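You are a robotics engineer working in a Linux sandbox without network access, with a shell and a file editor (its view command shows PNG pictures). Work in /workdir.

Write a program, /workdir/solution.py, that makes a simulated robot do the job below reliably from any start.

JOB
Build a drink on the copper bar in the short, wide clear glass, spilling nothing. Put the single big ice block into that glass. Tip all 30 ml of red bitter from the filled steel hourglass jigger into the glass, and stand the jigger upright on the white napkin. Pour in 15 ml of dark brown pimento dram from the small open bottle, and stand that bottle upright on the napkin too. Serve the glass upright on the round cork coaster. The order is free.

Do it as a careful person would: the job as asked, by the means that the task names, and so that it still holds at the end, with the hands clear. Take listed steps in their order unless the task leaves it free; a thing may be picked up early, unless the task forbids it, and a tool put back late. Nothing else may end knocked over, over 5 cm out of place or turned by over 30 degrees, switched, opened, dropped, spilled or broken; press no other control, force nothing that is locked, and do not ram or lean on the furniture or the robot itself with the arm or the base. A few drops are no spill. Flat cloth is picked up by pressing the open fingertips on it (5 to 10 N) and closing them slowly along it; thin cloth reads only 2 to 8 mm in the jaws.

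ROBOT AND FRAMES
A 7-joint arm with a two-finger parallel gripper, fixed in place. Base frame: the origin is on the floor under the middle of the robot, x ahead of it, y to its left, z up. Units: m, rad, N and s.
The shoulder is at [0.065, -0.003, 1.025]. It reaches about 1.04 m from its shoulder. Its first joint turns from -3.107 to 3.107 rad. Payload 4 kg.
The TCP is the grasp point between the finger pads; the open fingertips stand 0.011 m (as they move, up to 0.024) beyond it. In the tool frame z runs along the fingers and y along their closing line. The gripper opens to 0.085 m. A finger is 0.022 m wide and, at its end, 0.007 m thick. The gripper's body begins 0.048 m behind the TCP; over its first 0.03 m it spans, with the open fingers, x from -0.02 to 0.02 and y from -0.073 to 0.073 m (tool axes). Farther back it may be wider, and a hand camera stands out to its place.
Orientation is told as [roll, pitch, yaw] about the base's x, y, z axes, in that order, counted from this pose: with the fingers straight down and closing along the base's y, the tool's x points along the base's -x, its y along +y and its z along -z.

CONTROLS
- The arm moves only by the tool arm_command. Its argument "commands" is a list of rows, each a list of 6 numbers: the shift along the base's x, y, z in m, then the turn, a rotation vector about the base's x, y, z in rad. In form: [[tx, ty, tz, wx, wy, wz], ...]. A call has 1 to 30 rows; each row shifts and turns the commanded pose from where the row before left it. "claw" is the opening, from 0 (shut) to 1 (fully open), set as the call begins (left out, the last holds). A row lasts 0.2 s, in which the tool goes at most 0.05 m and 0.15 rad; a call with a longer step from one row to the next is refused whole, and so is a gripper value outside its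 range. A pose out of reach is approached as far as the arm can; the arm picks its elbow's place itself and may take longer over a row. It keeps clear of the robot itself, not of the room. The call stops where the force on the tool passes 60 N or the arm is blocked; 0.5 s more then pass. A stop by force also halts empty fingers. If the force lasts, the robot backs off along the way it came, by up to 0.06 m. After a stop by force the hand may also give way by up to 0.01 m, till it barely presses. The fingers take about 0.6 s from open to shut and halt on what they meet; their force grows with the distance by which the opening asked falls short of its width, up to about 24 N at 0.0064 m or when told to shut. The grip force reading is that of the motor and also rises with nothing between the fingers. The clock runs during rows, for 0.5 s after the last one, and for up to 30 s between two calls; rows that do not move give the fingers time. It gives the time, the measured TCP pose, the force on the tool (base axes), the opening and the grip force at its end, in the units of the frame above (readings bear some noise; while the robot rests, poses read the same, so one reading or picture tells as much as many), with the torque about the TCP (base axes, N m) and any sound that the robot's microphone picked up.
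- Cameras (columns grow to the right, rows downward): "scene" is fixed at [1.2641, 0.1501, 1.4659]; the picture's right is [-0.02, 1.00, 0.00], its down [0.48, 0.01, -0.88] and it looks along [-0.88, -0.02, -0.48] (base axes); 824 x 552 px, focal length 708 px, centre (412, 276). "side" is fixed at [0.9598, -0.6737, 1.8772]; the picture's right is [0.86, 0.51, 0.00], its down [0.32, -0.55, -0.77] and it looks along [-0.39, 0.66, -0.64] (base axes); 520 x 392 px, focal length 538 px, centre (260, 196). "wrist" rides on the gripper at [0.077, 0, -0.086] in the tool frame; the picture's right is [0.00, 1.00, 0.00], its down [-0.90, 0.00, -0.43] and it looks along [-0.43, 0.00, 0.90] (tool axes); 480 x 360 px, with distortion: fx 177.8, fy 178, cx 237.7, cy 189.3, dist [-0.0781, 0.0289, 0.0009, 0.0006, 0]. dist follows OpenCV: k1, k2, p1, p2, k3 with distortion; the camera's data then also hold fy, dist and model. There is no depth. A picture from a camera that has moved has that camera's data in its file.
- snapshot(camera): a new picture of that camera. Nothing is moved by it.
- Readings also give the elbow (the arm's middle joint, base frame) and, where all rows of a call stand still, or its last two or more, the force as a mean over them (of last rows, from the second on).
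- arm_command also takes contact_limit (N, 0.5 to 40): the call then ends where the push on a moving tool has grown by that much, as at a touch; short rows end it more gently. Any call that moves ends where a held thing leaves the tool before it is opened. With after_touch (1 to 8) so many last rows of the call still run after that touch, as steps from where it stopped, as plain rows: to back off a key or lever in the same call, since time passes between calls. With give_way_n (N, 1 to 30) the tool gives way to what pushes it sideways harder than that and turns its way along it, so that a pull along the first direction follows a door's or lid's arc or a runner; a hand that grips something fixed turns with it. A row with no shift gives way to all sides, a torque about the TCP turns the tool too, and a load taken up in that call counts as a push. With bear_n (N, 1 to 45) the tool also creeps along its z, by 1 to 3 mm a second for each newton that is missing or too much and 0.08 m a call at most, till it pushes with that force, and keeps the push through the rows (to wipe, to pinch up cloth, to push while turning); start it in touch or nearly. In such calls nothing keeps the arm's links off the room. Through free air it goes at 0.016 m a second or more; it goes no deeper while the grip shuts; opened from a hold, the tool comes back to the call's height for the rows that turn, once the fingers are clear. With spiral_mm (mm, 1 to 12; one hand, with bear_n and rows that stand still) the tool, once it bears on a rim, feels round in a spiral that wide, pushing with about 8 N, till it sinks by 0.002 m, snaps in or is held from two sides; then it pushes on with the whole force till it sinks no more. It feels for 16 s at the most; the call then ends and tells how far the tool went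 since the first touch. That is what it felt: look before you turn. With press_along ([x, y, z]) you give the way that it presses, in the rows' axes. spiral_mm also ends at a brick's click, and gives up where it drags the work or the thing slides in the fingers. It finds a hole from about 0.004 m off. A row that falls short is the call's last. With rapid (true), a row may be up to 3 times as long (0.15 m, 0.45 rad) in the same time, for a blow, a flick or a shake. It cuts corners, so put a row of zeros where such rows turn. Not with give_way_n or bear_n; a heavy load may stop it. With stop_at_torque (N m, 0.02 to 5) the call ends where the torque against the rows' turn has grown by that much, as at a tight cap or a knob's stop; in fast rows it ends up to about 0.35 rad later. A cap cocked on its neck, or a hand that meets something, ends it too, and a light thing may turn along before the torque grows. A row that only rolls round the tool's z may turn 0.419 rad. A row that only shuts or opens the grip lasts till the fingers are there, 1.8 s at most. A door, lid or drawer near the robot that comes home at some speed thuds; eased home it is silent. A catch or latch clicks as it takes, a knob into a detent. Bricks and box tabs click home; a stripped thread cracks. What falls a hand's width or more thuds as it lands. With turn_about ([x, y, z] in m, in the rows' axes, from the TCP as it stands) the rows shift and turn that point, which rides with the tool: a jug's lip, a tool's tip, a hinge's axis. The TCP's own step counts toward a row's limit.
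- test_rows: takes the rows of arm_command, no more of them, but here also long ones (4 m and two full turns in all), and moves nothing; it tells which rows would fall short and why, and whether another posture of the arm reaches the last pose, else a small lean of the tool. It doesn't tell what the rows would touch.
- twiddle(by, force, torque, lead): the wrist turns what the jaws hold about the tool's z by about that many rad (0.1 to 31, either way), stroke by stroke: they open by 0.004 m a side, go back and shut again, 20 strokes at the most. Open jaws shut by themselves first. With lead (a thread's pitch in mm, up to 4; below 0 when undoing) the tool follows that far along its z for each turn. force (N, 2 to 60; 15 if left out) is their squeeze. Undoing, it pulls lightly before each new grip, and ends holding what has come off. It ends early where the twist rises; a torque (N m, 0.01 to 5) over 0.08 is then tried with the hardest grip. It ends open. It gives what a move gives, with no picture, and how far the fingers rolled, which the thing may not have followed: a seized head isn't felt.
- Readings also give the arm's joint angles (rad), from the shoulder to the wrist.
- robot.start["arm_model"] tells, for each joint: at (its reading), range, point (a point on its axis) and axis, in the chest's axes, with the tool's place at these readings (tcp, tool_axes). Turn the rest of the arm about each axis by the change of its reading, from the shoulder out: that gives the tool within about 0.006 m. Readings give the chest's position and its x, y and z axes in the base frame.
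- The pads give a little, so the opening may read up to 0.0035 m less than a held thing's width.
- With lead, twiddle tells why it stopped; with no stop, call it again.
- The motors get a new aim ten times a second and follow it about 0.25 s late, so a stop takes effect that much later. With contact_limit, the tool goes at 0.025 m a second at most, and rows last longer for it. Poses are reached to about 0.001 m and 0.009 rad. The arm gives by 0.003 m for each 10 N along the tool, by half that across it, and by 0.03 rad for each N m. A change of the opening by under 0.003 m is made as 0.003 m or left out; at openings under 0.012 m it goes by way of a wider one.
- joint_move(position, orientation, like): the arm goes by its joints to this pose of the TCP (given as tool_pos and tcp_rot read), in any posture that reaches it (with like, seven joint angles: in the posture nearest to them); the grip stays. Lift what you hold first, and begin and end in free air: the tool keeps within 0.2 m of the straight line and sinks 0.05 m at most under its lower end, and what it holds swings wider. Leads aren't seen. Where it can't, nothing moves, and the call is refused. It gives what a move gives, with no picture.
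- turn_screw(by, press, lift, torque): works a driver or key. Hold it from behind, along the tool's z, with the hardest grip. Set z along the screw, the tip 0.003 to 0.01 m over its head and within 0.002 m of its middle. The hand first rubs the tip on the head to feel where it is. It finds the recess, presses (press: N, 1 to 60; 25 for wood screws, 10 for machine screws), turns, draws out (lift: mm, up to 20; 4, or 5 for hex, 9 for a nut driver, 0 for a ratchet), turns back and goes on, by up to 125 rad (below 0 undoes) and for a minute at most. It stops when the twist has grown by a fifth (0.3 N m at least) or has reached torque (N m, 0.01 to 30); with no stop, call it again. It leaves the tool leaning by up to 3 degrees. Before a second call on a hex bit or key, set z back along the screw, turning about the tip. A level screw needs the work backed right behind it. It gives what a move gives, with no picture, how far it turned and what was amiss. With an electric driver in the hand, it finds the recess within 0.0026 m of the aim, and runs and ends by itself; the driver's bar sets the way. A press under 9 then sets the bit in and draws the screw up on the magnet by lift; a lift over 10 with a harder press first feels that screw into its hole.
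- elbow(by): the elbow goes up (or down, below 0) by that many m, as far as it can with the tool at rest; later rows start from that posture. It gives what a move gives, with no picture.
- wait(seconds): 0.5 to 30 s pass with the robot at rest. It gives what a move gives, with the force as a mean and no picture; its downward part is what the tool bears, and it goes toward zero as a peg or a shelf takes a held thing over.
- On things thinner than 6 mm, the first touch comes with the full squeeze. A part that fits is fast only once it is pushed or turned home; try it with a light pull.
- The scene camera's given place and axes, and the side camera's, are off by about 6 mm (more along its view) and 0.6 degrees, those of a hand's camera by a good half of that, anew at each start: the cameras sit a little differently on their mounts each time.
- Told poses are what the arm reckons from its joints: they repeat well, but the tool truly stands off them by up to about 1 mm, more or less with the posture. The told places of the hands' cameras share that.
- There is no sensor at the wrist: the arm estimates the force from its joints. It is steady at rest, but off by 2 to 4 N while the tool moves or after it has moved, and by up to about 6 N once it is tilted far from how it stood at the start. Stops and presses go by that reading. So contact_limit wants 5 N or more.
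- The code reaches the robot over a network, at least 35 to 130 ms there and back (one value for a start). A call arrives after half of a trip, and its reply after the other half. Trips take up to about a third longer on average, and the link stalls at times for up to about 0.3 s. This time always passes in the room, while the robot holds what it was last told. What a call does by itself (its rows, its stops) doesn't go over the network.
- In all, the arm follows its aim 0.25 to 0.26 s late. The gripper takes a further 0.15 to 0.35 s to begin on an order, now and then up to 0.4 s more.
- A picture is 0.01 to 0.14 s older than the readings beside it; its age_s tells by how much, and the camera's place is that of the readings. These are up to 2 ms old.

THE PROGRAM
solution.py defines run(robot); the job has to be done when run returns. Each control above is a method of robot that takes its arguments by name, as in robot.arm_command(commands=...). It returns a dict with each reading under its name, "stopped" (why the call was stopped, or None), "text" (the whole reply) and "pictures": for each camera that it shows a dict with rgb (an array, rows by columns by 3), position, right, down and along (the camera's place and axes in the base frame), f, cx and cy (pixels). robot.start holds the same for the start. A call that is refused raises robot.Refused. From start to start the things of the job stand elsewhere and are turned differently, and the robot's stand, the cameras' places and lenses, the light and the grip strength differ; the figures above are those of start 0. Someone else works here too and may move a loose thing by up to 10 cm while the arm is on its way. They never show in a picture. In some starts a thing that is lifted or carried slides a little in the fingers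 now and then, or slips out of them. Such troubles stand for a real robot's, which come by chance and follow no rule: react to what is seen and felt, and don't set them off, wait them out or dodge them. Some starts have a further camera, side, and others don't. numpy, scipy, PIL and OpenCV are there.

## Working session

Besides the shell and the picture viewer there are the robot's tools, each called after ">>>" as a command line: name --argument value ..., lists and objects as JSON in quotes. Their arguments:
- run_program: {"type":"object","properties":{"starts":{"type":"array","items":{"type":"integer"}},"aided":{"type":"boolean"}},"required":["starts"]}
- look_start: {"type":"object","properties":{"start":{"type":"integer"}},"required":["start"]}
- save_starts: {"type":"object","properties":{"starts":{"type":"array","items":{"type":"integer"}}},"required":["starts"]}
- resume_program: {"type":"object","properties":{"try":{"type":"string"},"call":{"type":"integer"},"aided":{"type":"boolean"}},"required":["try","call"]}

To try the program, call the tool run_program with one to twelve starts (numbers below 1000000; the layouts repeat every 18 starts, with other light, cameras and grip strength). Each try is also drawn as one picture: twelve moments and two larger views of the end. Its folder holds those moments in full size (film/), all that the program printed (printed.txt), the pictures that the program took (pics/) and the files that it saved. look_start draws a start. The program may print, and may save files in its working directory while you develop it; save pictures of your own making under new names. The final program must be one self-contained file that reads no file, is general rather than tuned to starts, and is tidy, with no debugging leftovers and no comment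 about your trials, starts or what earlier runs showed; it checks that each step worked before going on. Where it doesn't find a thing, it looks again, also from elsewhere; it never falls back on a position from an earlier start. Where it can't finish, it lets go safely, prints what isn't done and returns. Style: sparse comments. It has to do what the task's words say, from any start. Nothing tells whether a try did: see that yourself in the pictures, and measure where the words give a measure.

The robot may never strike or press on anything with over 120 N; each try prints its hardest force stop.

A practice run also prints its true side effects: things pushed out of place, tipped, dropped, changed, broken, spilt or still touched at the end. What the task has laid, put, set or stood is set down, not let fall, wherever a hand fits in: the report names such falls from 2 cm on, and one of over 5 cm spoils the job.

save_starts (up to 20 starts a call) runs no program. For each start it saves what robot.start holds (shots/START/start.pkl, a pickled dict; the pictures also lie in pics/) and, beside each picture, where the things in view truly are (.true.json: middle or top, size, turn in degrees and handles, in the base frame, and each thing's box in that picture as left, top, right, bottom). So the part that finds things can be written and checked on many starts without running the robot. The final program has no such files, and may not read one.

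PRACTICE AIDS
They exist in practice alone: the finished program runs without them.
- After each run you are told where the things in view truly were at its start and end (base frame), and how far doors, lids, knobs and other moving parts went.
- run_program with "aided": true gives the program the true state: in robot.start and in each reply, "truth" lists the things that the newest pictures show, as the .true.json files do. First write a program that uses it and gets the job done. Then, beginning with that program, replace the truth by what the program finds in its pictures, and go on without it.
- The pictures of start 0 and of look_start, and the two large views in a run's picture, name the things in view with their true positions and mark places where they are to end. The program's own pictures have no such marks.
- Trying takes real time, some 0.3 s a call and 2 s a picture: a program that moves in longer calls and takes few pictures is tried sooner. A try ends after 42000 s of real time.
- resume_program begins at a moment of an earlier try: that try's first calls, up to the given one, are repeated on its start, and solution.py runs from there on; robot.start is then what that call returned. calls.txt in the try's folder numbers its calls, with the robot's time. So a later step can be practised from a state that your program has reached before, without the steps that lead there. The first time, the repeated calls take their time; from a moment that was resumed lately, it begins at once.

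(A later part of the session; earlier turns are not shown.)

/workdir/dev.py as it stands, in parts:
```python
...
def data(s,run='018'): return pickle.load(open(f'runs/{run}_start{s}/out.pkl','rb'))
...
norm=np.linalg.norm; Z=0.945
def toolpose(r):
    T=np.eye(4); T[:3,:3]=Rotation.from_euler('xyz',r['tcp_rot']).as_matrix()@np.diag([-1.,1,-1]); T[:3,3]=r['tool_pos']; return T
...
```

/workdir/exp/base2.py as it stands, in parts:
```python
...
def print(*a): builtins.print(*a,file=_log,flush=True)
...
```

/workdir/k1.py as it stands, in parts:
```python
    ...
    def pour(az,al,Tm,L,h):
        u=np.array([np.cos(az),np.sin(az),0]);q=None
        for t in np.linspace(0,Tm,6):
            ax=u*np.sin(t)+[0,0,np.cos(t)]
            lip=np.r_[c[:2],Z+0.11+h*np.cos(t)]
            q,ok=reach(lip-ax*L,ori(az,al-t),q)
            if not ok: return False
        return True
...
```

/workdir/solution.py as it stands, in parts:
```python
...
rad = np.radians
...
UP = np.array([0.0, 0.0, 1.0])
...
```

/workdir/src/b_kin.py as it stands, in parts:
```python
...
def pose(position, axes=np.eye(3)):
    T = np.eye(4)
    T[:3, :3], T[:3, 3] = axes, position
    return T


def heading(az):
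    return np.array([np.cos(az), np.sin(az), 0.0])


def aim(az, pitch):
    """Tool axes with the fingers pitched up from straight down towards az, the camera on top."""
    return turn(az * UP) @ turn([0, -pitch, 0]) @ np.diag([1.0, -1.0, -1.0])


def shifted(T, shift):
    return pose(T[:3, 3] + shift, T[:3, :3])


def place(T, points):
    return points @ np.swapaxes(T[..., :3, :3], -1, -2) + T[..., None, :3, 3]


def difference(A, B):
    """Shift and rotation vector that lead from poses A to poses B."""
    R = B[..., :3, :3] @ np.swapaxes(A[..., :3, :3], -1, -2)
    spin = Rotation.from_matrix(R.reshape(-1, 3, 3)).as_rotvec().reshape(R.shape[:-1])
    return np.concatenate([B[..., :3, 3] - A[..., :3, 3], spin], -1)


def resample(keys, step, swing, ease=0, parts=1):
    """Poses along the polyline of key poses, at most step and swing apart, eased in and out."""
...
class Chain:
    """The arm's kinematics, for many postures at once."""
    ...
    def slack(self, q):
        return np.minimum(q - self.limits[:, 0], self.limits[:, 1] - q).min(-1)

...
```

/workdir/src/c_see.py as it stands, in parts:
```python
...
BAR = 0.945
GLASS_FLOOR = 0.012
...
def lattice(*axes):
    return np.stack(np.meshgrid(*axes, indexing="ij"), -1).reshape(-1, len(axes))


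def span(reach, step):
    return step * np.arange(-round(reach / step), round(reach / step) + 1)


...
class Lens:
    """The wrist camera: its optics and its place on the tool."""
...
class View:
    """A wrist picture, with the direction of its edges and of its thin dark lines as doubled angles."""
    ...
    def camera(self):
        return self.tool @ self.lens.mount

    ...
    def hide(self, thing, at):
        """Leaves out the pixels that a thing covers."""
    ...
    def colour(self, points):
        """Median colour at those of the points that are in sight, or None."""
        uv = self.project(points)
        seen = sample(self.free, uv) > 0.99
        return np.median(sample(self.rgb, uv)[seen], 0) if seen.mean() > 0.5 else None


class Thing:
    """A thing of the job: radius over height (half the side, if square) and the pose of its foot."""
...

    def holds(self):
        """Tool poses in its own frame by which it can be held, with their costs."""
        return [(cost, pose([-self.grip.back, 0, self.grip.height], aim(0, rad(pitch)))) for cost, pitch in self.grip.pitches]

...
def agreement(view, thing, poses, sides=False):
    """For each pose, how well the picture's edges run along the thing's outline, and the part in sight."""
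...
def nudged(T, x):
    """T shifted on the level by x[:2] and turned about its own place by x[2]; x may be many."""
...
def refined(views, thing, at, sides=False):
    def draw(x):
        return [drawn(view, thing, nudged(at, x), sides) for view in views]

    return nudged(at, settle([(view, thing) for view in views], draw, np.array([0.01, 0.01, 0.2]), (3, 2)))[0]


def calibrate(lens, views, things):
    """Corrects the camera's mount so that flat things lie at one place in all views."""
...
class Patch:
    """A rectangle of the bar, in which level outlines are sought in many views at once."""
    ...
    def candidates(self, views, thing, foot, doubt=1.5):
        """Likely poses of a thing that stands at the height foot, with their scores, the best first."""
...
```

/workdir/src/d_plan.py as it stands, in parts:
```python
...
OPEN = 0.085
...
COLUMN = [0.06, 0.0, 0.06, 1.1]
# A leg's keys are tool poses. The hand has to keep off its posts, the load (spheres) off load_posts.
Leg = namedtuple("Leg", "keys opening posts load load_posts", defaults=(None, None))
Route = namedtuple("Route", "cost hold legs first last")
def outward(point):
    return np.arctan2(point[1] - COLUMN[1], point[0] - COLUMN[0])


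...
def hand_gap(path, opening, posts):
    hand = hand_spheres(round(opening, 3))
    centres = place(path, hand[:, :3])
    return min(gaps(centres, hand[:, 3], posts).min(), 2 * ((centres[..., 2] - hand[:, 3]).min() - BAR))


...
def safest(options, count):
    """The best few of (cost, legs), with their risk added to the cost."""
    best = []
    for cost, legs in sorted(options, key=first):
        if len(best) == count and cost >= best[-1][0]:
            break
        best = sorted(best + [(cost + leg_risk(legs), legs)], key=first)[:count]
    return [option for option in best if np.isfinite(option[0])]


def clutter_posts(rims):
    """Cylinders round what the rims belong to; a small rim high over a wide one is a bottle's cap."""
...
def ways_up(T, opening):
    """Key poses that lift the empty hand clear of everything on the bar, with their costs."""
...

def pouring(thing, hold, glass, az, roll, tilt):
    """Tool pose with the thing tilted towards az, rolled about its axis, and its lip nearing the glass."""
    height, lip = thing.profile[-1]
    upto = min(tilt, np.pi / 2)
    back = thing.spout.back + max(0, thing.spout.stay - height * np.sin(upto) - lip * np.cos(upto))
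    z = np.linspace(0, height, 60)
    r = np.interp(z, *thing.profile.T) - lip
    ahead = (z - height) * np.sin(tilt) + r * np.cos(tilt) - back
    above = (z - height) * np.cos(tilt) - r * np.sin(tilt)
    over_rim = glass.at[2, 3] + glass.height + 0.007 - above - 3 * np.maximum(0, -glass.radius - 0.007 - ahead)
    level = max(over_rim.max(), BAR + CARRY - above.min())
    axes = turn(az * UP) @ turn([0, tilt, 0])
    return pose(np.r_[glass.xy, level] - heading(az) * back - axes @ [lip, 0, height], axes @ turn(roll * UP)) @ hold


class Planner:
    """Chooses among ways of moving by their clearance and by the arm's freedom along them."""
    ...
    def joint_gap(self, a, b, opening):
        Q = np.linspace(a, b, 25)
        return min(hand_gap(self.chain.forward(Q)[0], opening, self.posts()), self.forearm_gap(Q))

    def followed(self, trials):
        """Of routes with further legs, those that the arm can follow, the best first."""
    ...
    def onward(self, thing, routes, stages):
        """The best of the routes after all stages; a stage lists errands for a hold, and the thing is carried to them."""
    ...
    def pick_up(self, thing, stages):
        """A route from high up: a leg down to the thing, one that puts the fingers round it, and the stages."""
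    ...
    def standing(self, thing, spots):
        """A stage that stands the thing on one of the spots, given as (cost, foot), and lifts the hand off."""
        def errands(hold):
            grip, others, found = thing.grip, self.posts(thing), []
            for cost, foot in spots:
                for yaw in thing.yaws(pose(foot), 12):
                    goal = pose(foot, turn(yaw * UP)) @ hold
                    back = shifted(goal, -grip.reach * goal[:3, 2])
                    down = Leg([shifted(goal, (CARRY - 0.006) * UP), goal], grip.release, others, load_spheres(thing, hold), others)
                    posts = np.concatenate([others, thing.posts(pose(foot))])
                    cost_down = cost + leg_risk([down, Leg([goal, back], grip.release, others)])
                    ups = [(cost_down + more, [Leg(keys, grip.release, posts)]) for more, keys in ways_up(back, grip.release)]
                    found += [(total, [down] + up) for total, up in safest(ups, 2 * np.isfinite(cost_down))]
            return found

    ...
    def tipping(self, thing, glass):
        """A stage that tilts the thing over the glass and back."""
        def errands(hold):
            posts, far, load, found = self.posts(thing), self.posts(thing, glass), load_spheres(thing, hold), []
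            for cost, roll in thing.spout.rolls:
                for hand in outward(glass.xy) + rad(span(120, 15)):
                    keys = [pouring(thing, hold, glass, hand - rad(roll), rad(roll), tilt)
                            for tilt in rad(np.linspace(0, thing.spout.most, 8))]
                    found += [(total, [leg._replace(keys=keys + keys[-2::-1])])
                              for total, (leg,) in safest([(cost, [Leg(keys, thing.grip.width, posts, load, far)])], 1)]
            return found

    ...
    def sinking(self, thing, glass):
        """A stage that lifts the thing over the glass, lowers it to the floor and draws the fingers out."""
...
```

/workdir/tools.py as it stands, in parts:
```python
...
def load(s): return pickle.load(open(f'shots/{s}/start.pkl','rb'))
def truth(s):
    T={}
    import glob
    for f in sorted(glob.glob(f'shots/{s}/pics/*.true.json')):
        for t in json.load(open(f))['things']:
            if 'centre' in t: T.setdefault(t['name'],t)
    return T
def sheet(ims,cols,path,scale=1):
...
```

```bash
cd /workdir && python - <<'E'
p='/workdir/src/d_plan.py'; s=open(p).read()
s=s.replace('Leg = namedtuple("Leg", "keys opening posts load load_posts", defaults=(None, None))','Leg = namedtuple("Leg", "keys opening posts load load_posts curve", defaults=(None, None, None))')
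s=s.replace("def pouring(thing, hold, glass, az, roll, tilt):","def pouring(thing, glass, az, roll, hold, tilt):")
s=s.replace('''    height, lip = thing.profile[-1]
    upto''','''    (height, lip), tilt = thing.profile[-1], rad(tilt)
    upto''').replace("tilted towards az, rolled","tilted by degrees towards az, rolled")
a=s.index("                    keys = [pouring(thing"); b=s.index("            return found",a)
s=s[:a]+'''                    curve = functools.partial(pouring, thing, glass, hand - rad(roll), rad(roll))
                    keys = [curve(hold, tilt) for tilt in np.linspace(0, thing.spout.most, 8)]
                    leg = Leg(keys, thing.grip.width, posts, load, far, curve)
                    found += [(total, [leg._replace(keys=keys + keys[-2::-1])]) for total, _ in safest([(cost, [leg])], 1)]
'''+s[b:]
s=s.replace('''                    found += [(total, [down] + up) for total, up in safest(ups, 2 * np.isfinite(cost_down))]''','''                    found += [(total, [down] + up) for total, up in safest(ups, 2)]''')
s=s.replace('''    for cost, legs in sorted(options, key=first):
        if len(best) == count and cost >= best[-1][0]:
            break''','''    for cost, legs in sorted(options, key=first):
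        if np.isinf(cost) or len(best) == count and cost >= best[-1][0]:
            break''')
open(p,'w').write(s)
E
cat > src/e_arm.py <<'E'
# ---------------------------------------------------------------- the arm

DOWN = np.diag([-1.0, 1.0, -1.0])


class Mishap(Exception):
    """A step did not go as planned; things names what has to be looked for again."""

    def __init__(self, what, *things):
        super().__init__(what)
        self.things = things


class Arm:
    def __init__(self, robot):
        self.robot, self.chain = robot, Chain(robot.start)
        self.read(robot.start)
        self.aimed = self.tool
        self.lens = Lens(robot.start["pictures"]["wrist"], self.tool)

    def read(self, reply):
        self.tool = pose(reply["tool_pos"], Rotation.from_euler("xyz", reply["tcp_rot"]).as_matrix() @ DOWN)
        self.q, self.width = np.array(reply["joint angles"]), reply["width"]
        return reply.get("stopped")

    def send(self, poses, still=0, **options):
        """One call through the poses; returns why it ended early, if it did."""
        path = np.array([self.aimed, *poses])
        rows = difference(path[:-1], path[1:]).tolist() if len(path) > 1 else []
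        stopped = self.read(self.robot.arm_command(commands=rows + [[0.0] * 6] * still, **options))
        miss = difference(path[-1], self.tool)
        if not stopped and (norm(miss[:3]) > 0.012 or norm(miss[3:]) > 0.08):
            stopped = "the arm fell short"
        self.aimed = self.tool if stopped else path[-1]
        return stopped

    def rows(self, poses, still=0, **options):
        stopped = self.send(poses, still, **options)
        if stopped:
            raise Mishap(stopped)

    def glide(self, keys, step=0.03, swing=0.1, **options):
        """Moves through the key poses, easing in and out of each call."""
        path = resample([self.aimed, *keys], step / 2, swing / 2)
        for part in np.array_split(path, len(path) // 46 + 1):
            self.rows(resample([self.aimed, *part], step, swing, ease=2), **options)

    def swing(self, goal, like):
        """A move by the joints; False if it is refused."""
        orientation = Rotation.from_matrix(goal[:3, :3] @ DOWN).as_euler("xyz")
        try:
            reply = self.robot.joint_move(position=goal[:3, 3].tolist(), orientation=orientation.tolist(), like=like.tolist())
        except self.robot.Refused:
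            return False
        stopped = self.read(reply)
        self.aimed = self.tool if stopped else goal
        if stopped:
            raise Mishap(stopped)
        self.rows([], 1)
        return True

    def grip(self, opening):
        self.send([], 3, claw=min(1.0, opening / OPEN))

    def look(self):
        return View(self.lens, self.robot.snapshot(camera="wrist")["pictures"]["wrist"]["rgb"], self.tool, self.width)


E
cat > src/f_job.py <<'E'
# ---------------------------------------------------------------- the job

# pitches and rolls are (cost, degrees). reach is the last, straight way of the fingers to the thing.
Grip = namedtuple("Grip", "height back pitches opening release reach width")
# The lip stays back from the glass's middle; stay keeps the foot away while the thing is still upright.
Spout = namedtuple("Spout", "back stay rolls most")


def polar(r, az, z, pitch, aside=0):
    return pose(np.r_[COLUMN[:2], BAR + z] + r * heading(rad(az)), aim(rad(az + aside), rad(pitch)))


HIGH_VIEWS = ([polar(0.335, az, 0.395, 28) for az in (65, 45, 22, 0, -22, -45)]
              + [polar(0.505, az, 0.385, 24) for az in (-35, -17, 0, 17, 35, 52)]
              + [polar(0.685, az, 0.395, 42) for az in (42, 28, 10, -10, -30)]
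              + [polar(0.425, az, 0.385, 50, -70) for az in (-30, -5, 20)]
              + [polar(0.425, az, 0.385, 50, 70) for az in (45, 20, -5)])
LOW_VIEWS = ([polar(0.365, az, 0.265, 25) for az in (-22, 0, 22, 45)]
             + [polar(0.565, az, 0.255, 14) for az in (25, 5, -15)]
             + [polar(0.485, az, 0.255, 0, 120) for az in (-10, 10, 30)]
             + [polar(0.485, az, 0.255, 0, -120) for az in (30, 10, -10)])


def views_round(xy):
    out = outward(xy)
    pitch = np.interp(norm(xy - COLUMN[:2]), (0.45, 0.7), (15, 38))
    return [pose(np.r_[xy, BAR + 0.265] + ahead * heading(out) + aside * heading(out + np.pi / 2), aim(out, rad(pitch)))
            for ahead, aside in ((-0.11, 0), (-0.05, 0.1), (0.03, 0.04), (0.0, -0.03), (-0.05, -0.1))]


def disc(at, radius, z):
    points = lattice(span(radius, radius / 4), span(radius, radius / 4), [z])
    return place(at, points[norm(points[:, :2], axis=1) <= radius])


def redness(colour):
    return 1 - colour[1] / max(colour[0], 1)


class Job:
    def __init__(self, robot):
        self.arm = Arm(robot)
        self.coaster = Thing("coaster", [(0, 50), (6, 50)], 0.3)
        self.napkin = Thing("napkin", [(0, 100), (6, 100)], 0.25, square=True)
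        self.glass = Thing("glass", [(0, 37), (83, 38.5)], 0.16, rim=37.2, lines=True,
                           grip=Grip(0.06, 0, ((0, 0), (0.15, 15)), OPEN, OPEN, 0.045, 0.075))
        self.bottle = Thing("bottle", [(0, 41), (97, 41), (110, 38), (120, 33), (130, 26), (140, 19), (150, 14), (156, 13), (190, 13)],
                            0.22, rim=12, sides=True, grip=Grip(0.068, 0.004, ((0, 70), (0.1, 77)), OPEN, OPEN, 0.056, 0.079),
                            spout=Spout(-0.006, 0.186, ((0, -42), (0, 42)), 98))
        self.jigger = Thing("jigger", [(0, 19), (48, 10.5), (123, 20.5)], 0.22, sides=True,
                            grip=Grip(0.05, 0, ((0, 56), (0.05, 66)), 0.06, 0.06, 0.05, 0.023),
                            spout=Spout(0.012, 0.072, ((0, 0), (0.03, -45), (0.03, 45), (0.08, -90), (0.08, 90)), 108))
        self.ice = Thing("ice block", [(0, 23), (62, 23)], 0.3, square=True,
                         grip=Grip(0.058, 0, ((0, 0), (0.2, 10), (0.6, 20)), 0.07, 0.05, 0.035, 0.045))
        self.things = [self.coaster, self.napkin, self.glass, self.bottle, self.jigger, self.ice]
        self.planner = Planner(self.arm.chain, self.things[2:])
        self.held = self.hold = None
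        self.poured = set()

    # ------------------------------------------------------------ where things are

    def stands_on(self, thing, base, at=None):
        at = thing.at if at is None else at
        if at is None or base.at is None:
            return False
        local = np.abs(place(np.linalg.inv(base.at), at[None, :3, 3])[0, :2])
        return (local.max() if base.square else norm(local)) < base.radius - thing.profile[0, 1] - 0.003

    def level(self, thing, at):
        """The height of what is under a thing at this pose."""
        if thing is self.ice and self.stands_on(thing, self.glass, at):
            return self.glass.at[2, 3] + GLASS_FLOOR
        flats = [base for base in (self.coaster, self.napkin) if thing.grip and self.stands_on(thing, base, at)]
        return BAR + sum(base.height for base in flats[:1])

    def likeness(self, thing, at, views):
        """A weight for the colour at a pose: glass and coaster are light, the filled jigger is red inside."""
        if thing is self.jigger and thing not in self.poured:
            points, weigh = disc(at, 0.008, 0.1), lambda colour: (redness(colour) - 0.15) / 0.25
        elif thing in (self.glass, self.coaster) and not self.poured:
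            points, weigh = disc(at, 0.025, thing.height / 3), lambda colour: (colour[0] - 50) / 100
        else:
            return 1
        steep = sorted(views, key=lambda view: norm(view.camera[:2, 3] - at[:2, 3]) / (view.camera[2, 3] - points[0, 2]))
        colours = [colour for colour in (view.colour(points) for view in steep[:8]) if colour is not None]
        return np.clip(weigh(np.median(colours[:4], 0)), 0.5, 1) if colours else 0.5

    def seek(self, thing, views, patch):
        """Sets the thing's pose from several views, or None if it isn't in the patch."""
        def rank(candidate):
            score, at = candidate
            stays = thing.at is not None and norm(at[:2, 3] - thing.xy) < 0.01
            return score * self.likeness(thing, at, views) * (1 + 0.3 * stays)

        feet = [BAR] if not thing.grip else [BAR, BAR + 0.006] + [BAR + 0.006 + GLASS_FLOOR] * (thing is self.ice)
        found = [candidate for foot in feet for candidate in patch.candidates(views, thing, foot)]
        score, at = max(((rank(candidate), candidate[1]) for candidate in found), key=first, default=(0, None))
        if score > thing.least:
            at[2, 3] = self.level(thing, at)
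            thing.at = refined([view for view in views if norm(view.camera[:2, 3] - at[:2, 3]) < 0.25] or views, thing, at)
        else:
            thing.at = None

    def looks_from(self, poses):
        return [self.arm.look() for goal in poses if self.swing(goal)]

    def survey(self):
        """Looks over the whole bar, from high up and then, where there is room, from lower down."""
        bar, flats = Patch([0.18, -0.72], [1.0, 0.72]), [self.coaster, self.napkin]
        views = []
        for poses in (HIGH_VIEWS, LOW_VIEWS):
            views += self.looks_from(poses)
            for thing in flats:
                self.seek(thing, views, bar)
            calibrate(self.arm.lens, views, [thing for thing in flats if thing.at is not None])
            for view in views:
                view.fields = {}
            rims = bar.rims(views)
            self.planner.clutter = clutter_posts(rims)
        for thing in self.things[2:]:
            self.seek(thing, views, bar)
        for thing in self.things:
            if thing.at is not None:
                rims = rims[~thing.explains(rims)]
        self.planner.clutter = clutter_posts(rims)

    def locate(self, *things):
        """Looks for the things round where they were, and over the whole bar if one isn't there."""
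        views, places = [], []
        for thing in things:
            if thing.at is not None:
                if all(norm(thing.xy - xy) > 0.08 for xy in places):
                    views += self.looks_from(views_round(thing.xy))
                    places.append(thing.xy)
                if views:
                    self.seek(thing, views, Patch(thing.xy - thing.radius - 0.16, thing.xy + thing.radius + 0.16))
        if any(thing.at is None for thing in things):
            self.survey()

    def look(self):
        view = self.arm.look()
        if self.held not in (None, self.glass):
            view.hide(self.held, self.arm.tool @ np.linalg.inv(self.hold))
        return view

    def confirm(self, thing, view=None):
        """Checks in one picture that the thing is still at its place, and corrects that a little."""
        view = view or self.look()
        poses = nudged(thing.at, lattice(span(0.006, 0.001), span(0.006, 0.001), rad(span(4 * thing.square, 1))))
        score, seen = agreement(view, thing, poses, True)
        best = score.argmax()
        if seen[best] > 0.3:
            if score[best] < thing.least + 0.05:
                raise Mishap(f"the {thing.name} is not where it was", thing)
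            if seen[best] > 0.6:
                thing.at = refined([view], thing, poses[best], True)

    # ------------------------------------------------------------ moves

    def swing(self, goal, like=None):
        """Takes the empty hand to a high pose by a clear way; False if there is none."""
        arm, planner = self.arm, self.planner

        def direct(goal, like):
            postures = arm.chain.postures([goal])[1] if like is None else like[None]
            costs = 0.2 * np.abs(postures - arm.q).sum(1) - 3 * np.minimum(arm.chain.slack(postures), 0.3) + 3 * (postures[:, 5] < 0)
            return any(planner.joint_gap(arm.q, q, arm.width) > 0.015 and arm.swing(goal, q) for q in postures[np.argsort(costs)])

        if hand_gap(goal[None], arm.width, planner.posts()) < 0.015:
            return False
        if like is None and not len(arm.chain.postures([goal])[1]):
            return False
        return direct(goal, like) or any(direct(polar(0.42, np.degrees(outward(T[:2, 3])), 0.42, 35), None) and direct(goal, like)
                                         for T in (arm.tool, goal))

    def check_hold(self):
        if not -0.007 < self.arm.width - self.held.grip.width < 0.005:
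            raise Mishap(f"the {self.held.name} is not in the hand as it should be")

    def take(self, thing, *stages):
        """Picks the thing up, and returns the legs that remain."""
        route = self.planner.pick_up(thing, stages)
        if not route or not self.swing(route.legs[0].keys[0], route.first):
            raise Mishap(f"there is no clear way for the {thing.name}", *self.things)
        (top, near, before), (_, grasp) = (np.linalg.inv(thing.at) @ np.array(leg.keys) for leg in route.legs[:2])
        self.arm.grip(thing.grip.opening)
        self.confirm(thing)
        for keys in (resample([top, near], 9, 9, parts=2)[:1], [near, before]):
            self.arm.glide(thing.at @ keys)
            self.confirm(thing)
        self.arm.glide(thing.at @ [before], 0.01)
        self.held, self.hold = thing, route.hold
        self.arm.glide(thing.at @ [grasp], 0.006, contact_limit=10)
        self.arm.grip(0)
        self.check_hold()
        return route.legs[2:]

    def carry(self, leg):
        self.arm.glide(leg.keys[1:], 0.025, 0.08)
        self.check_hold()

    def lower(self, goal, limit):
        """Lowers the held thing until it bears; a touch above the expected height is tried once more."""
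        arm = self.arm
        arm.glide([pose(np.r_[goal[:2, 3], arm.aimed[2, 3]], goal[:3, :3])], 0.01)
        for _ in range(6):
            before = arm.tool[2, 3]
            stopped = arm.send(resample([arm.aimed, shifted(goal, -0.004 * UP)], 0.004, 0.1)[:30], contact_limit=limit)
            self.check_hold()
            if stopped and "left the tool" in stopped:
                raise Mishap(stopped)
            if arm.tool[2, 3] < goal[2, 3] + 0.003 or stopped and before - arm.tool[2, 3] < 0.003:
                break
        if arm.tool[2, 3] > goal[2, 3] + 0.035:
            raise Mishap(f"something is in the way of the {self.held.name}", *self.things)

    def set_down(self, goal, up):
        """Sets the held thing down, lets go, takes the way up and checks that the thing stands."""
        arm, thing = self.arm, self.held
        self.lower(goal, 6)
        arm.grip(thing.grip.release)
        thing.at, self.held = goal @ np.linalg.inv(self.hold), None
        arm.glide([shifted(up.keys[0], (arm.aimed[:3, 3] - goal[:3, 3]) * [1, 1, 1])], 0.012)
        arm.glide(up.keys[1:])
        self.confirm(thing)

    def stand(self, base, planned, carry, down, up):
        self.carry(carry)
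        self.confirm(base)
        self.set_down(shifted(down.keys[-1], np.r_[base.xy - planned, 0]), up)

    def let_go(self):
        """Stands what is still held where it came from, or else where it is, and lifts the hand clear."""
        arm, thing = self.arm, self.held
        if thing and abs(arm.width - thing.grip.width) < 0.007:
            here = Route(0, self.hold, [Leg([arm.aimed], arm.width, None)], arm.q, arm.q)
            route = self.planner.onward(thing, [here], [self.planner.standing(thing, [(0, thing.at[:3, 3])])])
            try:
                if route:
                    self.carry(route.legs[1])
                    return self.set_down(route.legs[2].keys[-1], route.legs[3])
                at = arm.aimed @ np.linalg.inv(self.hold)
                self.lower(shifted(arm.aimed, (self.level(thing, at) - at[2, 3]) * UP), 6)
            except Mishap as mishap:
                print(f"While letting go: {mishap}.")
        if self.held:
            thing.at = pose(np.r_[(arm.tool @ np.linalg.inv(self.hold))[:2, 3], BAR], thing.at[:3, :3])
            arm.grip(thing.grip.release)
            arm.send(resample([arm.aimed, shifted(arm.aimed, -thing.grip.reach * arm.aimed[:3, 2])], 0.01, 0.1))
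            self.held = None
        posts = self.planner.posts()
        ways = [(cost, [Leg(keys, arm.width, posts)]) for cost, keys in ways_up(arm.aimed, arm.width)]
        routes = self.planner.followed([(Route(cost, None, [], arm.q, arm.q), legs) for cost, legs in safest(ways, 4) or ways])
        arm.send(resample((routes[0].legs if routes else ways[0][1])[0].keys, 0.025, 0.1, ease=2)[:30])
        arm.grip(OPEN)

    # ------------------------------------------------------------ steps

    def serve(self):
        planned = self.coaster.xy
        legs = self.take(self.glass, self.planner.standing(self.glass, [(0, np.r_[planned, BAR + self.coaster.height])]))
        self.stand(self.coaster, planned, *legs)

    def empty(self, thing, pour):
        """Pours from the thing, unless that is done, and stands it on the napkin."""
        napkin, planned = self.napkin, self.napkin.xy
        reach = napkin.radius - thing.profile[0, 1] - 0.018
        feet = place(napkin.at, lattice(span(reach, reach), span(reach, reach), [napkin.height]))
        ranges = norm(feet[:, :2] - COLUMN[:2], axis=1)
        off_middle = norm(feet[:, :2] - napkin.xy, axis=1)
        costs = 2 * (ranges.max() - ranges) if thing is self.bottle else 0.5 * off_middle
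        stages = [self.planner.tipping(thing, self.glass)] * (thing not in self.poured)
        legs = self.take(thing, *stages, self.planner.standing(thing, list(zip(costs, feet))))
        if stages:
            self.carry(legs[0])
            pour(legs[1].curve)
        self.stand(napkin, planned, *legs[-3:])

    def tilt(self, curve, start, end, swing=0.08):
        self.arm.glide([curve(self.hold, tilt) for tilt in np.linspace(start, end, 24)], 0.03, swing)

    def tip_bitter(self, curve):
        self.confirm(self.glass)
        self.tilt(curve, 0, 25)
        self.confirm(self.glass)
        if DRY:
            self.poured.add(self.jigger)
            return self.tilt(curve, 25, 0)

    def measure_dram(self, curve):
        self.confirm(self.glass)
        self.tilt(curve, 0, 45)
        self.confirm(self.glass)
        self.tilt(curve, 45, 64)
        self.confirm(self.glass)
        if DRY:
            self.poured.add(self.bottle)
            return self.tilt(curve, 64, 0)

    def add_ice(self):
        glass, planned = self.glass, self.glass.xy
        carry, over, sink, up = self.take(self.ice, self.planner.sinking(self.ice, glass))
        self.carry(carry)
        self.confirm(glass)
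        self.carry(over)
        self.confirm(glass)
        self.set_down(shifted(sink.keys[-1], np.r_[glass.xy - planned, 0]), up)

    def open_steps(self):
        """What is still to do, as its wording, the things it needs and the step."""
        steps = [("the glass on the coaster", self.glass, self.coaster, True, self.serve),
                 ("15 ml of dram in the glass and its bottle on the napkin", self.bottle, self.napkin, self.bottle in self.poured,
                  lambda: self.empty(self.bottle, self.measure_dram)),
                 ("the red bitter in the glass and the jigger on the napkin", self.jigger, self.napkin, self.jigger in self.poured,
                  lambda: self.empty(self.jigger, self.tip_bitter)),
                 ("the ice block in the glass", self.ice, self.glass, True, self.add_ice)]
        return [(words, (base, self.glass, thing), step) for words, thing, base, poured, step in steps
                if not (poured and self.stands_on(thing, base))]

    def run(self):
        failures, doubtful, checked = Counter(), (), False
        while sum(failures.values()) < 14:
            words = "looking"
            try:
                steps = [step for step in self.open_steps() if failures[step[0]] < 5]
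                if doubtful:
                    self.locate(*doubtful)
                    doubtful = ()
                elif steps:
                    (words, needs, step), checked = steps[0], False
                    missing = [thing for thing in needs if thing.at is None]
                    if missing:
                        failures[words] += 1
                        doubtful = missing
                    else:
                        step()
                elif checked:
                    break
                else:
                    doubtful, checked = self.things, True
            except (Mishap, self.arm.robot.Refused) as mishap:
                print(f"At {words}: {mishap}.")
                failures[words] += 1
                doubtful = [thing for thing in self.things if thing is self.held or thing in getattr(mishap, "things", ())]
                self.let_go()
        undone = [words for words, _, _ in self.open_steps()]
        print("Not done: " + "; ".join(undone) + "." if undone else "The drink is built and served.")


def run(robot):
    Job(robot).run()
E
python - <<'E'
p='/workdir/src/c_see.py'; s=open(p).read()
s=s.replace('''    def holds(self):''','''    def explains(self, rims):
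        """Which of the level circles lie within it, or just above it."""
        inside = norm(rims[:, 1:3] - self.xy, axis=1) + rims[:, 3] < self.girth[:, 1].max() + 0.02
        return inside & (BAR + rims[:, 4] < self.at[2, 3] + self.height + 0.04)

    def holds(self):''')
open(p,'w').write(s)
E
cat > lib.py <<'E'
from dev import *
DRY=True
for f in ('a_head','b_kin','c_see','d_plan','e_arm','f_job'): exec(compile(open(f'/workdir/src/{f}.py').read(),f,'exec'))
NAMES={'rocks glass':'glass','jigger':'jigger','pimento dram bottle':'bottle','ice block':'ice','coaster':'coaster','folded napkin':'napkin'}
class FakeRobot:
    Refused=KeyError
    def __init__(s,n=0): s.start=load(n)
def things(J=None):
    J=J or Job(FakeRobot()); return {k:getattr(J,v) for k,v in NAMES.items()}
def load_views(s,run='018'):
    W=[p for p in data(s,run) if p['cam']=='wrist' and p['read']]; lens=Lens(W[0],toolpose(W[0]['read']))
    V=[View(lens,p['rgb'],toolpose(p['read']),p['read']['width']) for p in W]
    for v,p in zip(V,W): v.tag=p['tag']; v.truth=p['truth']
    return lens,V,W[-1]['truth']
E
cat > t6.py <<'E'
from lib import *
import resource
out={}
for s in [int(a) for a in sys.argv[1:]]:
    lens,V,tr=load_views(s); J=Job(FakeRobot()); J.arm.lens=lens; parts=[V[:23],V[23:36]]; J.looks_from=lambda p:parts.pop(0)
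    t0=time.time(); J.survey(); TH=things(J)
    print(s,round(time.time()-t0),resource.getrusage(0).ru_maxrss>>10,[np.round((TH[n].xy-tr[n]['centre'][:2])*1e3,1).tolist() if TH[n].at is not None else None for n in TH])
    for p in J.planner.clutter:
        n=min(tr,key=lambda n:norm(tr[n]['centre'][:2]-p[:2])); print('    ',np.round(p-[0,0,0,BAR],3),n,round(norm(tr[n]['centre'][:2]-p[:2]),3),round(tr[n]['centre'][2]+tr[n]['size'][2]/2-BAR,3))
    pickle.dump((J.planner.clutter,{n:TH[n].at for n in TH}),open(f'v/s{s}.pkl','wb'))
E
python t6.py 18 20
```

```text
18 18 416 [[-0.4, -0.1], [-1.1, 0.6], [-1.1, 1.2], [-1.1, -0.1], [-0.2, 0.2], [-1.7, -0.3]]
     [ 0.648 -0.208  0.087  0.071] ice tub 0.004 0.062
     [ 0.712 -0.512  0.057  0.035] bar spoon 0.115 0.311
     [0.378 0.048 0.042 0.137] mixing tin 0.002 0.128
     [0.325 0.458 0.044 0.173] medium shaker tin 0.001 0.17
     [ 0.63  -0.4    0.016  0.035] pimento dram bottle stopper 0.0 0.03
     [ 0.355 -0.36   0.03   0.125] wide jigger 0.001 0.12
     [ 0.342 -0.3    0.022  0.143] tall jigger 0.002 0.136
     [0.432 0.478 0.044 0.179] shaker lid 0.002 0.176
     [ 0.49  -0.447  0.034  0.125] red bitter bottle 0.003 0.296
     [0.325 0.552 0.036 0.143] cut mixing glass 0.002 0.135
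     [0.402 0.582 0.044 0.185] large shaker tin 0.003 0.178
     [0.432 0.478 0.038 0.137] shaker lid 0.002 0.176
     [ 0.38  -0.55   0.034  0.143] bar torch 0.128 0.16
     [0.852 0.453 0.042 0.077] vermouth bottle stopper 0.004 0.335Traceback (most recent call last):
  File "/workdir/t6.py", line 9, in <module>
    n=min(tr,key=lambda n:norm(tr[n]['centre'][:2]-p[:2])); print('    ',np.round(p-[0,0,0,BAR],3),n,round(norm(tr[n]['centre'][:2]-p[:2]),3),round(tr[n]['centre'][2]+tr[n]['size'][2]/2-BAR,3))
                                                                                                                                                                       ~~~~~^^^^^^^^
KeyError: 'size'
```

```bash
cd /workdir && cat > t7.py <<'E'
from lib import *
M=pickle.load(open('mounts.pkl','rb')); out={}
for s in DS:
    lens,V,tr=load_views(s); lens.mount=M[s]; bar=Patch([0.18,-0.72],[1.0,0.72])
    out[s]=(bar.rims(V[:23]),bar.rims(V[:36]),tr)
pickle.dump(out,open('rims.pkl','wb'))
E
python t7.py; cat > t8.py <<'E'
from lib import *
out=pickle.load(open('rims.pkl','rb'))
tr=out[18][2]
print({n:(np.round(t['centre'],3).tolist(),t.get('size')) for n,t in tr.items() if t['centre'][2]>1.06})
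for s,(a,b,tr) in out.items():
    off=np.array(tr['mixing tin']['centre'][:2])-[.378,.046]
    print(s,np.round(off,2),len(b))
    for c in ([.49,-.45],[.38,-.55],[.712,-.512],[.852,.453]):
        m=(norm(b[:,1:3]-off-c,axis=1)<.014)
        print('   ',c,*['%.2f r%d h%d'%(r[0],r[3]*1e3,r[4]*1e3) for r in b[m][:6]],sep=' | ')
E
python t8.py
```

```text
{'torch igniter': ([0.315, -0.388, 1.104], None), 'torch gas knob': ([0.315, -0.373, 1.076], None), 'red bitter bottle': ([0.49, -0.45, 1.093], [0.078, 0.078, 0.296]), 'red bitter bottle cap': ([0.49, -0.45, 1.235], [0.032, 0.032, 0.019]), 'shaker lid': ([0.434, 0.478, 1.082], [0.082, 0.082, 0.077]), 'vermouth bottle stopper': ([0.85, 0.45, 1.266], [0.034, 0.034, 0.028]), 'dry gin bottle stopper': ([0.6, -0.55, 1.19], [0.029, 0.029, 0.03]), 'dry gin bottle': ([0.6, -0.55, 1.068], [0.078, 0.078, 0.246]), 'bar spoon': ([0.69, -0.625, 1.106], [0.024, 0.009, 0.3]), 'vermouth bottle': ([0.85, 0.45, 1.106], [0.085, 0.085, 0.322]), 'rum bottle stopper': ([0.85, 0.6, 1.173], [0.032, 0.032, 0.037])}
18 [0. 0.] 594
    | [0.49, -0.45] | 0.37 r32 h119 | 0.25 r38 h161 | 0.24 r16 h299 | 0.21 r41 h65 | 0.17 r38 h30
    | [0.38, -0.55] | 0.30 r32 h137 | 0.11 r32 h41 | 0.10 r85 h95
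    | [0.712, -0.512] | 0.57 r55 h30
    | [0.852, 0.453] | 0.30 r40 h71 | 0.15 r41 h191 | 0.14 r16 h275 | 0.14 r16 h335 | 0.12 r46 h137
20 [ 0.1 -0.1] 483
    | [0.49, -0.45] | 0.30 r34 h113 | 0.18 r36 h167 | 0.16 r16 h299
    | [0.38, -0.55] | 0.25 r30 h143 | 0.10 r94 h65
    | [0.712, -0.512] | 0.47 r55 h30
    | [0.852, 0.453] | 0.28 r38 h77 | 0.15 r40 h185 | 0.12 r16 h335 | 0.12 r14 h269
22 [ 0.05 -0.05] 578
    | [0.49, -0.45] | 0.31 r32 h119 | 0.20 r38 h161 | 0.18 r16 h305 | 0.15 r38 h30
    | [0.38, -0.55] | 0.28 r32 h143
    | [0.712, -0.512] | 0.53 r55 h30
    | [0.852, 0.453] | 0.29 r40 h71 | 0.19 r44 h30 | 0.16 r40 h185 | 0.13 r16 h275 | 0.13 r16 h335
23 [ 0.05 -0.1 ] 533
    | [0.49, -0.45] | 0.30 r32 h119 | 0.20 r36 h167 | 0.18 r16 h299
    | [0.38, -0.55] | 0.28 r32 h143
    | [0.712, -0.512] | 0.50 r55 h30
    | [0.852, 0.453] | 0.30 r41 h71 | 0.17 r41 h191 | 0.14 r16 h275 | 0.14 r41 h137 | 0.13 r16 h335
25 [ 0.   -0.05] 531
    | [0.49, -0.45] | 0.36 r32 h119 | 0.23 r38 h167 | 0.19 r16 h299
    | [0.38, -0.55] | 0.26 r30 h137
    | [0.712, -0.512] | 0.54 r55 h30
    | [0.852, 0.453] | 0.30 r38 h71 | 0.18 r41 h191 | 0.17 r16 h335 | 0.16 r14 h269 | 0.13 r44 h131
27 [ 0.05 -0.1 ] 558
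    | [0.49, -0.45] | 0.30 r32 h119 | 0.21 r38 h167 | 0.17 r16 h299
    | [0.38, -0.55] | 0.29 r30 h143
    | [0.712, -0.512] | 0.49 r55 h30
    | [0.852, 0.453] | 0.30 r41 h71 | 0.17 r40 h185 | 0.15 r14 h269 | 0.13 r41 h137 | 0.12 r16 h335
29 [ 0.   -0.05] 589
    | [0.49, -0.45] | 0.36 r32 h119 | 0.23 r38 h161 | 0.18 r16 h299
    | [0.38, -0.55] | 0.29 r30 h143 | 0.11 r30 h59
    | [0.712, -0.512] | 0.55 r55 h30
    | [0.852, 0.453] | 0.32 r41 h71 | 0.20 r40 h185 | 0.18 r16 h335 | 0.16 r14 h269
30 [ 0.05 -0.1 ] 512
    | [0.49, -0.45] | 0.30 r32 h119 | 0.19 r38 h167 | 0.18 r16 h299
    | [0.38, -0.55] | 0.27 r30 h143
    | [0.712, -0.512] | 0.49 r55 h30
    | [0.852, 0.453] | 0.30 r38 h71 | 0.17 r40 h185 | 0.15 r14 h269 | 0.14 r16 h335
31 [0. 0.] 540
    | [0.49, -0.45] | 0.36 r30 h119 | 0.24 r16 h299 | 0.22 r38 h161
    | [0.38, -0.55] | 0.22 r32 h137
    | [0.712, -0.512] | 0.53 r55 h30
    | [0.852, 0.453] | 0.30 r40 h71 | 0.15 r14 h269 | 0.13 r16 h335 | 0.13 r41 h191 | 0.12 r44 h155
32 [0.1 0. ] 466
    | [0.49, -0.45] | 0.35 r32 h119 | 0.24 r38 h167 | 0.17 r16 h299 | 0.15 r36 h30
    | [0.38, -0.55] | 0.30 r32 h143
    | [0.712, -0.512] | 0.54 r55 h30
    | [0.852, 0.453] | 0.26 r38 h71 | 0.14 r41 h191 | 0.12 r40 h143 | 0.11 r14 h269
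34 [0.1 0. ] 512
    | [0.49, -0.45] | 0.38 r32 h119 | 0.25 r38 h167 | 0.20 r16 h299
    | [0.38, -0.55] | 0.33 r32 h143
    | [0.712, -0.512] | 0.56 r55 h30
    | [0.852, 0.453] | 0.26 r40 h71 | 0.14 r41 h191 | 0.11 r41 h155 | 0.11 r14 h269
35 [ 0.1 -0.1] 560
    | [0.49, -0.45] | 0.30 r32 h119 | 0.19 r36 h167 | 0.13 r16 h299
    | [0.38, -0.55] | 0.28 r32 h143 | 0.11 r22 h77
    | [0.712, -0.512] | 0.48 r55 h30
    | [0.852, 0.453] | 0.28 r38 h71 | 0.14 r40 h185 | 0.12 r14 h269 | 0.12 r41 h137 | 0.11 r16 h335
```

```bash
cd /workdir && cat > t9.py <<'E'
from lib import *
lens,V,tr=load_views(18)
print([n for n in tr if tr[n]['centre'][1]<-.4], [(n,tr[n]['centre'],tr[n].get('size')) for n in tr if norm(np.array(tr[n]['centre'][:2])-[.38,-.55])<.1])
sheet([V[i].rgb for i in (0,11,12,20,10,26)],3,'v/a.png')
E
python t9.py
```

```text
['bar torch', 'red bitter bottle', 'red bitter bottle cap', 'dry gin bottle stopper', 'dry gin bottle', 'bar spoon'] []
```

View /workdir/v/a.png

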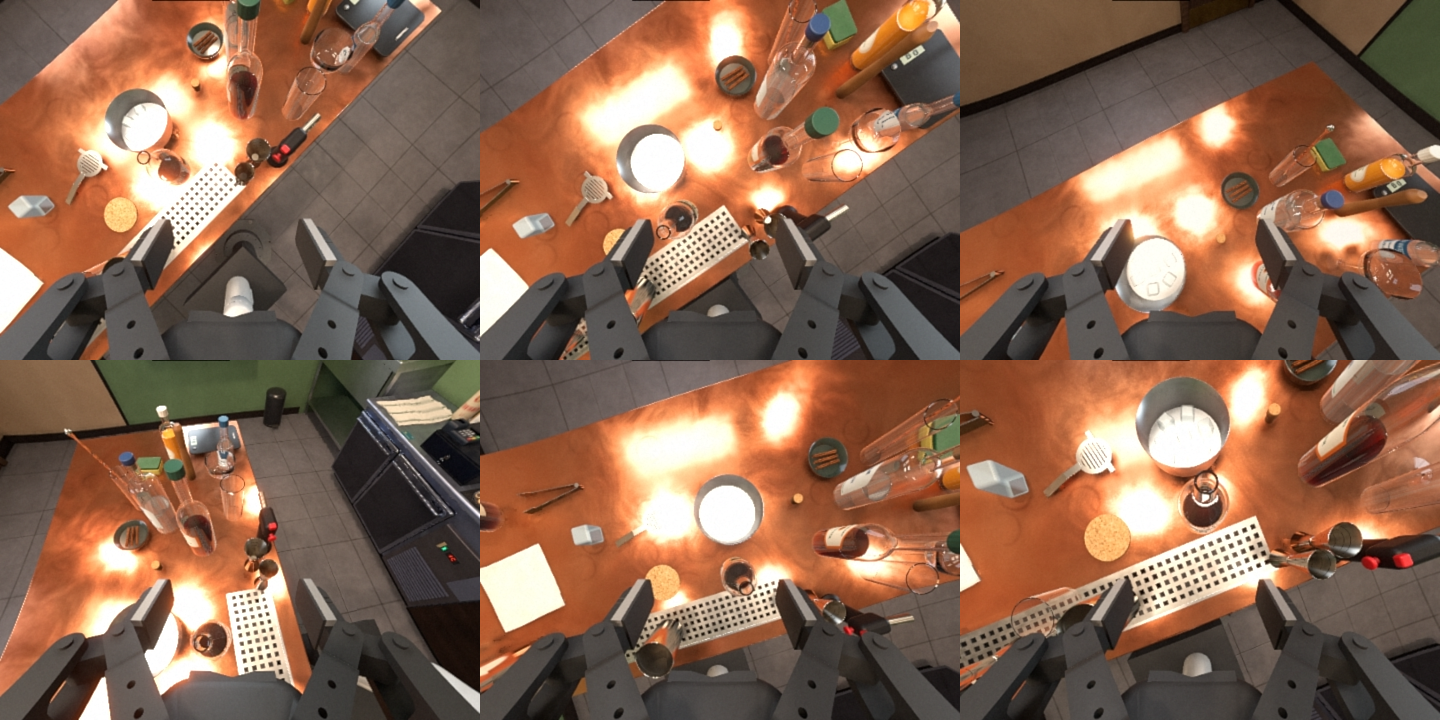

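```bash
cd /workdir && cat > t8.py <<'E'
from lib import *
out=pickle.load(open('rims.pkl','rb')); J=Job(FakeRobot()); TH=things(J)
for s,(a,b,tr) in out.items():
    off=np.array(tr['mixing tin']['centre'][:2])-[.378,.046]
    for n,t in TH.items():
        t.at=pose(np.r_[tr[n]['centre'][:2],BAR]); b=b[~t.explains(b)]
    P=clutter_posts(b); P[:,:2]-=off; P[:,3]-=BAR
    known=np.array([[.648,-.208],[.712,-.512],[.378,.048],[.325,.458],[.63,-.4],[.355,-.36],[.342,-.3],[.432,.478],[.325,.552],[.402,.582],[.38,-.55]])
    got=[(norm(P[:,:2]-k,axis=1)<.01).sum() for k in known]
    print(s,''.join(map(str,got)),*['%d,%d r%d h%d'%tuple(p*1e3) for p in P if norm(known-p[:2],axis=1).min()>.01],sep=' | ')
    m=norm(b[:,1:3]-off-[.315,-.441],axis=1)<.05; print('      torch',*['%.2f %d,%d r%d h%d'%(r[0],*((r[1:3]-off)*1e3),r[3]*1e3,r[4]*1e3) for r in b[m][:4]],sep=' | ')
print(np.array([[*truth(s)['pimento dram bottle']['centre'][:2]]-(np.array(truth(s)['mixing tin']['centre'][:2])-[.378,.046]) for s in range(18)]).T)
E
python t8.py
```

```text
18 | 11211113111 | 490,-447 r34 h124 | 852,452 r42 h76 | 315,-392 r44 h160 | 362,645 r18 h100 | 400,-649 r50 h142 | 679,-17 r34 h35 | 490,-452 r44 h166 | 315,-374 r14 h136 | 490,-449 r44 h350 | 510,-437 r22 h70 | 492,645 r16 h82 | 600,-544 r44 h313 | 495,-454 r44 h70 | 315,-425 r44 h160 | 490,632 r24 h35 | 692,-454 r44 h208 | 852,602 r44 h295 | 847,449 r44 h325 | 847,447 r44 h386 | 395,-152 r44 h271 | 385,-157 r44 h380 | 390,-222 r44 h368 | 382,314 r44 h362 | 475,102 r44 h362
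      torch | 0.30 315,-392 r12 h155 | 0.21 315,-425 r18 h155 | 0.16 307,-422 r26 h95 | 0.14 312,-394 r20 h30
20 | 11211112111 | 640,-198 r78 h35 | 365,649 r18 h94 | 682,-15 r36 h35 | 490,-453 r36 h118 | 317,-388 r44 h166 | 317,-376 r14 h136 | 850,449 r40 h82 | 495,649 r16 h76 | 382,-208 r66 h35 | 847,596 r44 h301 | 490,-450 r44 h350 | 850,449 r44 h386 | 852,451 r44 h319 | 405,-230 r44 h331
      torch | 0.19 315,-431 r20 h149 | 0.19 307,-393 r22 h30 | 0.11 315,-428 r16 h53 | 0.11 340,-406 r41 h155
22 | 11241112111 | 365,646 r18 h100 | 317,-388 r44 h166 | 490,-448 r34 h124 | 855,451 r42 h76 | 682,-15 r36 h35 | 317,-376 r14 h136 | 494,649 r16 h76 | 402,-648 r42 h136 | 602,-230 r24 h35 | 385,-208 r63 h35 | 847,596 r44 h301 | 492,-456 r44 h166 | 490,-446 r44 h356 | 847,449 r44 h325 | 600,-553 r44 h307 | 849,449 r44 h386
      torch | 0.20 315,-431 r20 h149 | 0.19 322,-398 r32 h30 | 0.13 292,-478 r16 h36 | 0.11 272,-416 r30 h155
23 | 11111113111 | 639,-198 r78 h35 | 365,649 r18 h94 | 487,-448 r34 h124 | 849,449 r44 h76 | 682,-15 r38 h35 | 315,-393 r44 h160 | 494,646 r16 h76 | 315,-376 r14 h136 | 852,601 r44 h295 | 619,-230 r44 h380 | 512,-435 r18 h70 | 845,596 r44 h100 | 490,-450 r44 h350 | 847,449 r44 h325 | 332,544 r44 h295 | 847,446 r44 h386 | 377,-128 r44 h350 | 357,0 r44 h397 | 377,-78 r44 h350 | 685,-18 r44 h392
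      torch | 0.28 315,-393 r12 h155 | 0.20 315,-425 r20 h155 | 0.14 320,-398 r36 h30 | 0.11 360,-425 r30 h113
25 | 11211113111 | 487,-447 r34 h124 | 362,642 r18 h100 | 852,450 r40 h76 | 315,-387 r44 h166 | 507,-440 r26 h70 | 315,-375 r14 h136 | 679,-17 r36 h35 | 492,645 r14 h76 | 850,600 r44 h295 | 487,-445 r44 h172 | 400,-639 r46 h136 | 490,630 r22 h35 | 315,-422 r44 h160 | 847,597 r46 h94 | 490,-450 r44 h350 | 395,47 r44 h356 | 600,-544 r44 h313 | 847,447 r44 h386 | 410,47 r44 h295 | 850,450 r44 h319 | 390,-172 r44 h380 | 392,-182 r44 h289
      torch | 0.20 315,-422 r20 h155 | 0.19 310,-399 r24 h30 | 0.12 352,-462 r36 h161 | 0.12 350,-430 r22 h113
27 | 11111112211 | 639,-198 r78 h35 | 365,644 r18 h100 | 490,-450 r34 h124 | 849,449 r44 h76 | 682,-15 r38 h35 | 315,-388 r44 h166 | 494,646 r16 h76 | 315,-376 r14 h136 | 852,601 r44 h295 | 622,-230 r44 h380 | 490,-450 r44 h172 | 600,-230 r24 h35 | 510,-431 r18 h76 | 490,-453 r44 h350 | 849,449 r44 h319 | 375,-188 r44 h356 | 375,74 r44 h374 | 387,-153 r44 h356 | 849,446 r44 h386 | 690,-18 r44 h397 | 377,-100 r44 h350
      torch | 0.18 315,-431 r20 h149 | 0.14 325,-401 r36 h30 | 0.10 355,-455 r26 h125 | 0.10 270,-423 r28 h149
29 | 11211112111 | 487,-447 r34 h124 | 850,447 r44 h76 | 365,647 r18 h94 | 679,-17 r34 h35 | 315,-387 r44 h166 | 492,645 r14 h76 | 315,-375 r14 h136 | 507,-440 r24 h70 | 487,-450 r44 h166 | 850,600 r44 h295 | 397,-634 r46 h154 | 400,-647 r46 h130 | 455,642 r16 h82 | 492,630 r22 h35 | 847,447 r44 h386 | 487,-452 r44 h350 | 597,-544 r44 h313 | 850,450 r44 h319 | 380,-229 r44 h356 | 382,-167 r44 h397 | 392,-80 r44 h392
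      torch | 0.20 307,-397 r24 h30 | 0.19 315,-425 r20 h155 | 0.13 350,-432 r22 h113 | 0.12 355,-462 r38 h161
30 | 11211112111 | 362,642 r18 h100 | 852,450 r40 h76 | 487,-447 r34 h124 | 679,-14 r38 h35 | 315,-387 r44 h166 | 492,645 r14 h76 | 312,-377 r14 h130 | 849,600 r44 h295 | 612,-229 r44 h397 | 382,-204 r63 h35 | 487,-447 r44 h350 | 847,450 r44 h319 | 845,447 r44 h386 | 330,542 r44 h289 | 377,-122 r44 h350
      torch | 0.20 315,-422 r20 h155 | 0.12 320,-405 r22 h36 | 0.11 292,-485 r16 h47 | 0.10 352,-452 r24 h125
31 | 11211113111 | 490,-449 r32 h124 | 315,-392 r44 h160 | 852,449 r42 h76 | 362,650 r18 h94 | 682,-17 r34 h35 | 315,-374 r14 h136 | 400,-649 r50 h142 | 490,-449 r44 h350 | 490,-449 r44 h166 | 492,645 r16 h82 | 600,-544 r44 h313 | 315,-425 r44 h160 | 387,-212 r63 h35 | 850,452 r44 h319 | 847,447 r44 h386 | 397,-147 r44 h368 | 387,-187 r44 h301 | 387,-222 r44 h319
      torch | 0.30 315,-392 r12 h155 | 0.20 315,-425 r18 h155 | 0.14 324,-420 r46 h30 | 0.14 312,-397 r20 h30
32 | 11211112111 | 362,642 r18 h100 | 487,-447 r34 h124 | 315,-387 r44 h166 | 400,-649 r50 h142 | 680,-19 r36 h35 | 855,449 r40 h76 | 315,-374 r14 h136 | 487,-447 r44 h172 | 315,-425 r44 h160 | 495,645 r18 h82 | 825,445 r32 h35 | 490,-449 r44 h350 | 370,37 r44 h392 | 852,452 r44 h319
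      torch | 0.22 315,-425 r20 h155 | 0.17 315,-410 r22 h107 | 0.16 307,-402 r24 h30 | 0.16 322,-402 r38 h30
34 | 11111112111 | 487,-448 r34 h124 | 365,641 r18 h100 | 315,-388 r44 h166 | 400,-650 r50 h142 | 680,-18 r36 h35 | 315,-375 r14 h136 | 852,448 r42 h76 | 487,-450 r44 h172 | 495,644 r18 h82 | 315,-426 r44 h160 | 490,-450 r44 h350 | 597,-545 r44 h313 | 850,448 r44 h319
      torch | 0.22 315,-426 r20 h155 | 0.18 315,-411 r22 h107 | 0.17 307,-400 r26 h30 | 0.15 322,-400 r36 h30
35 | 11211112111 | 637,-199 r78 h35 | 365,645 r18 h100 | 680,-17 r36 h35 | 487,-447 r34 h124 | 315,-375 r14 h136 | 315,-387 r44 h166 | 855,450 r40 h76 | 495,647 r16 h76 | 380,-204 r63 h35 | 852,600 r44 h295 | 490,-449 r44 h350 | 850,450 r44 h319 | 372,-132 r44 h356 | 847,447 r44 h386 | 407,-229 r44 h337
      torch | 0.20 315,-424 r20 h155 | 0.18 305,-392 r22 h30 | 0.13 315,-430 r16 h53 | 0.11 340,-405 r41 h155Traceback (most recent call last):
  File "/workdir/t8.py", line 12, in <module>
    print(np.array([[*truth(s)['pimento dram bottle']['centre'][:2]]-(np.array(truth(s)['mixing tin']['centre'][:2])-[.378,.046]) for s in range(18)]).T)
                                                                               ~~~~~~~~^^^^^^^^^^^^^^
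KeyError: 'mixing tin'
```

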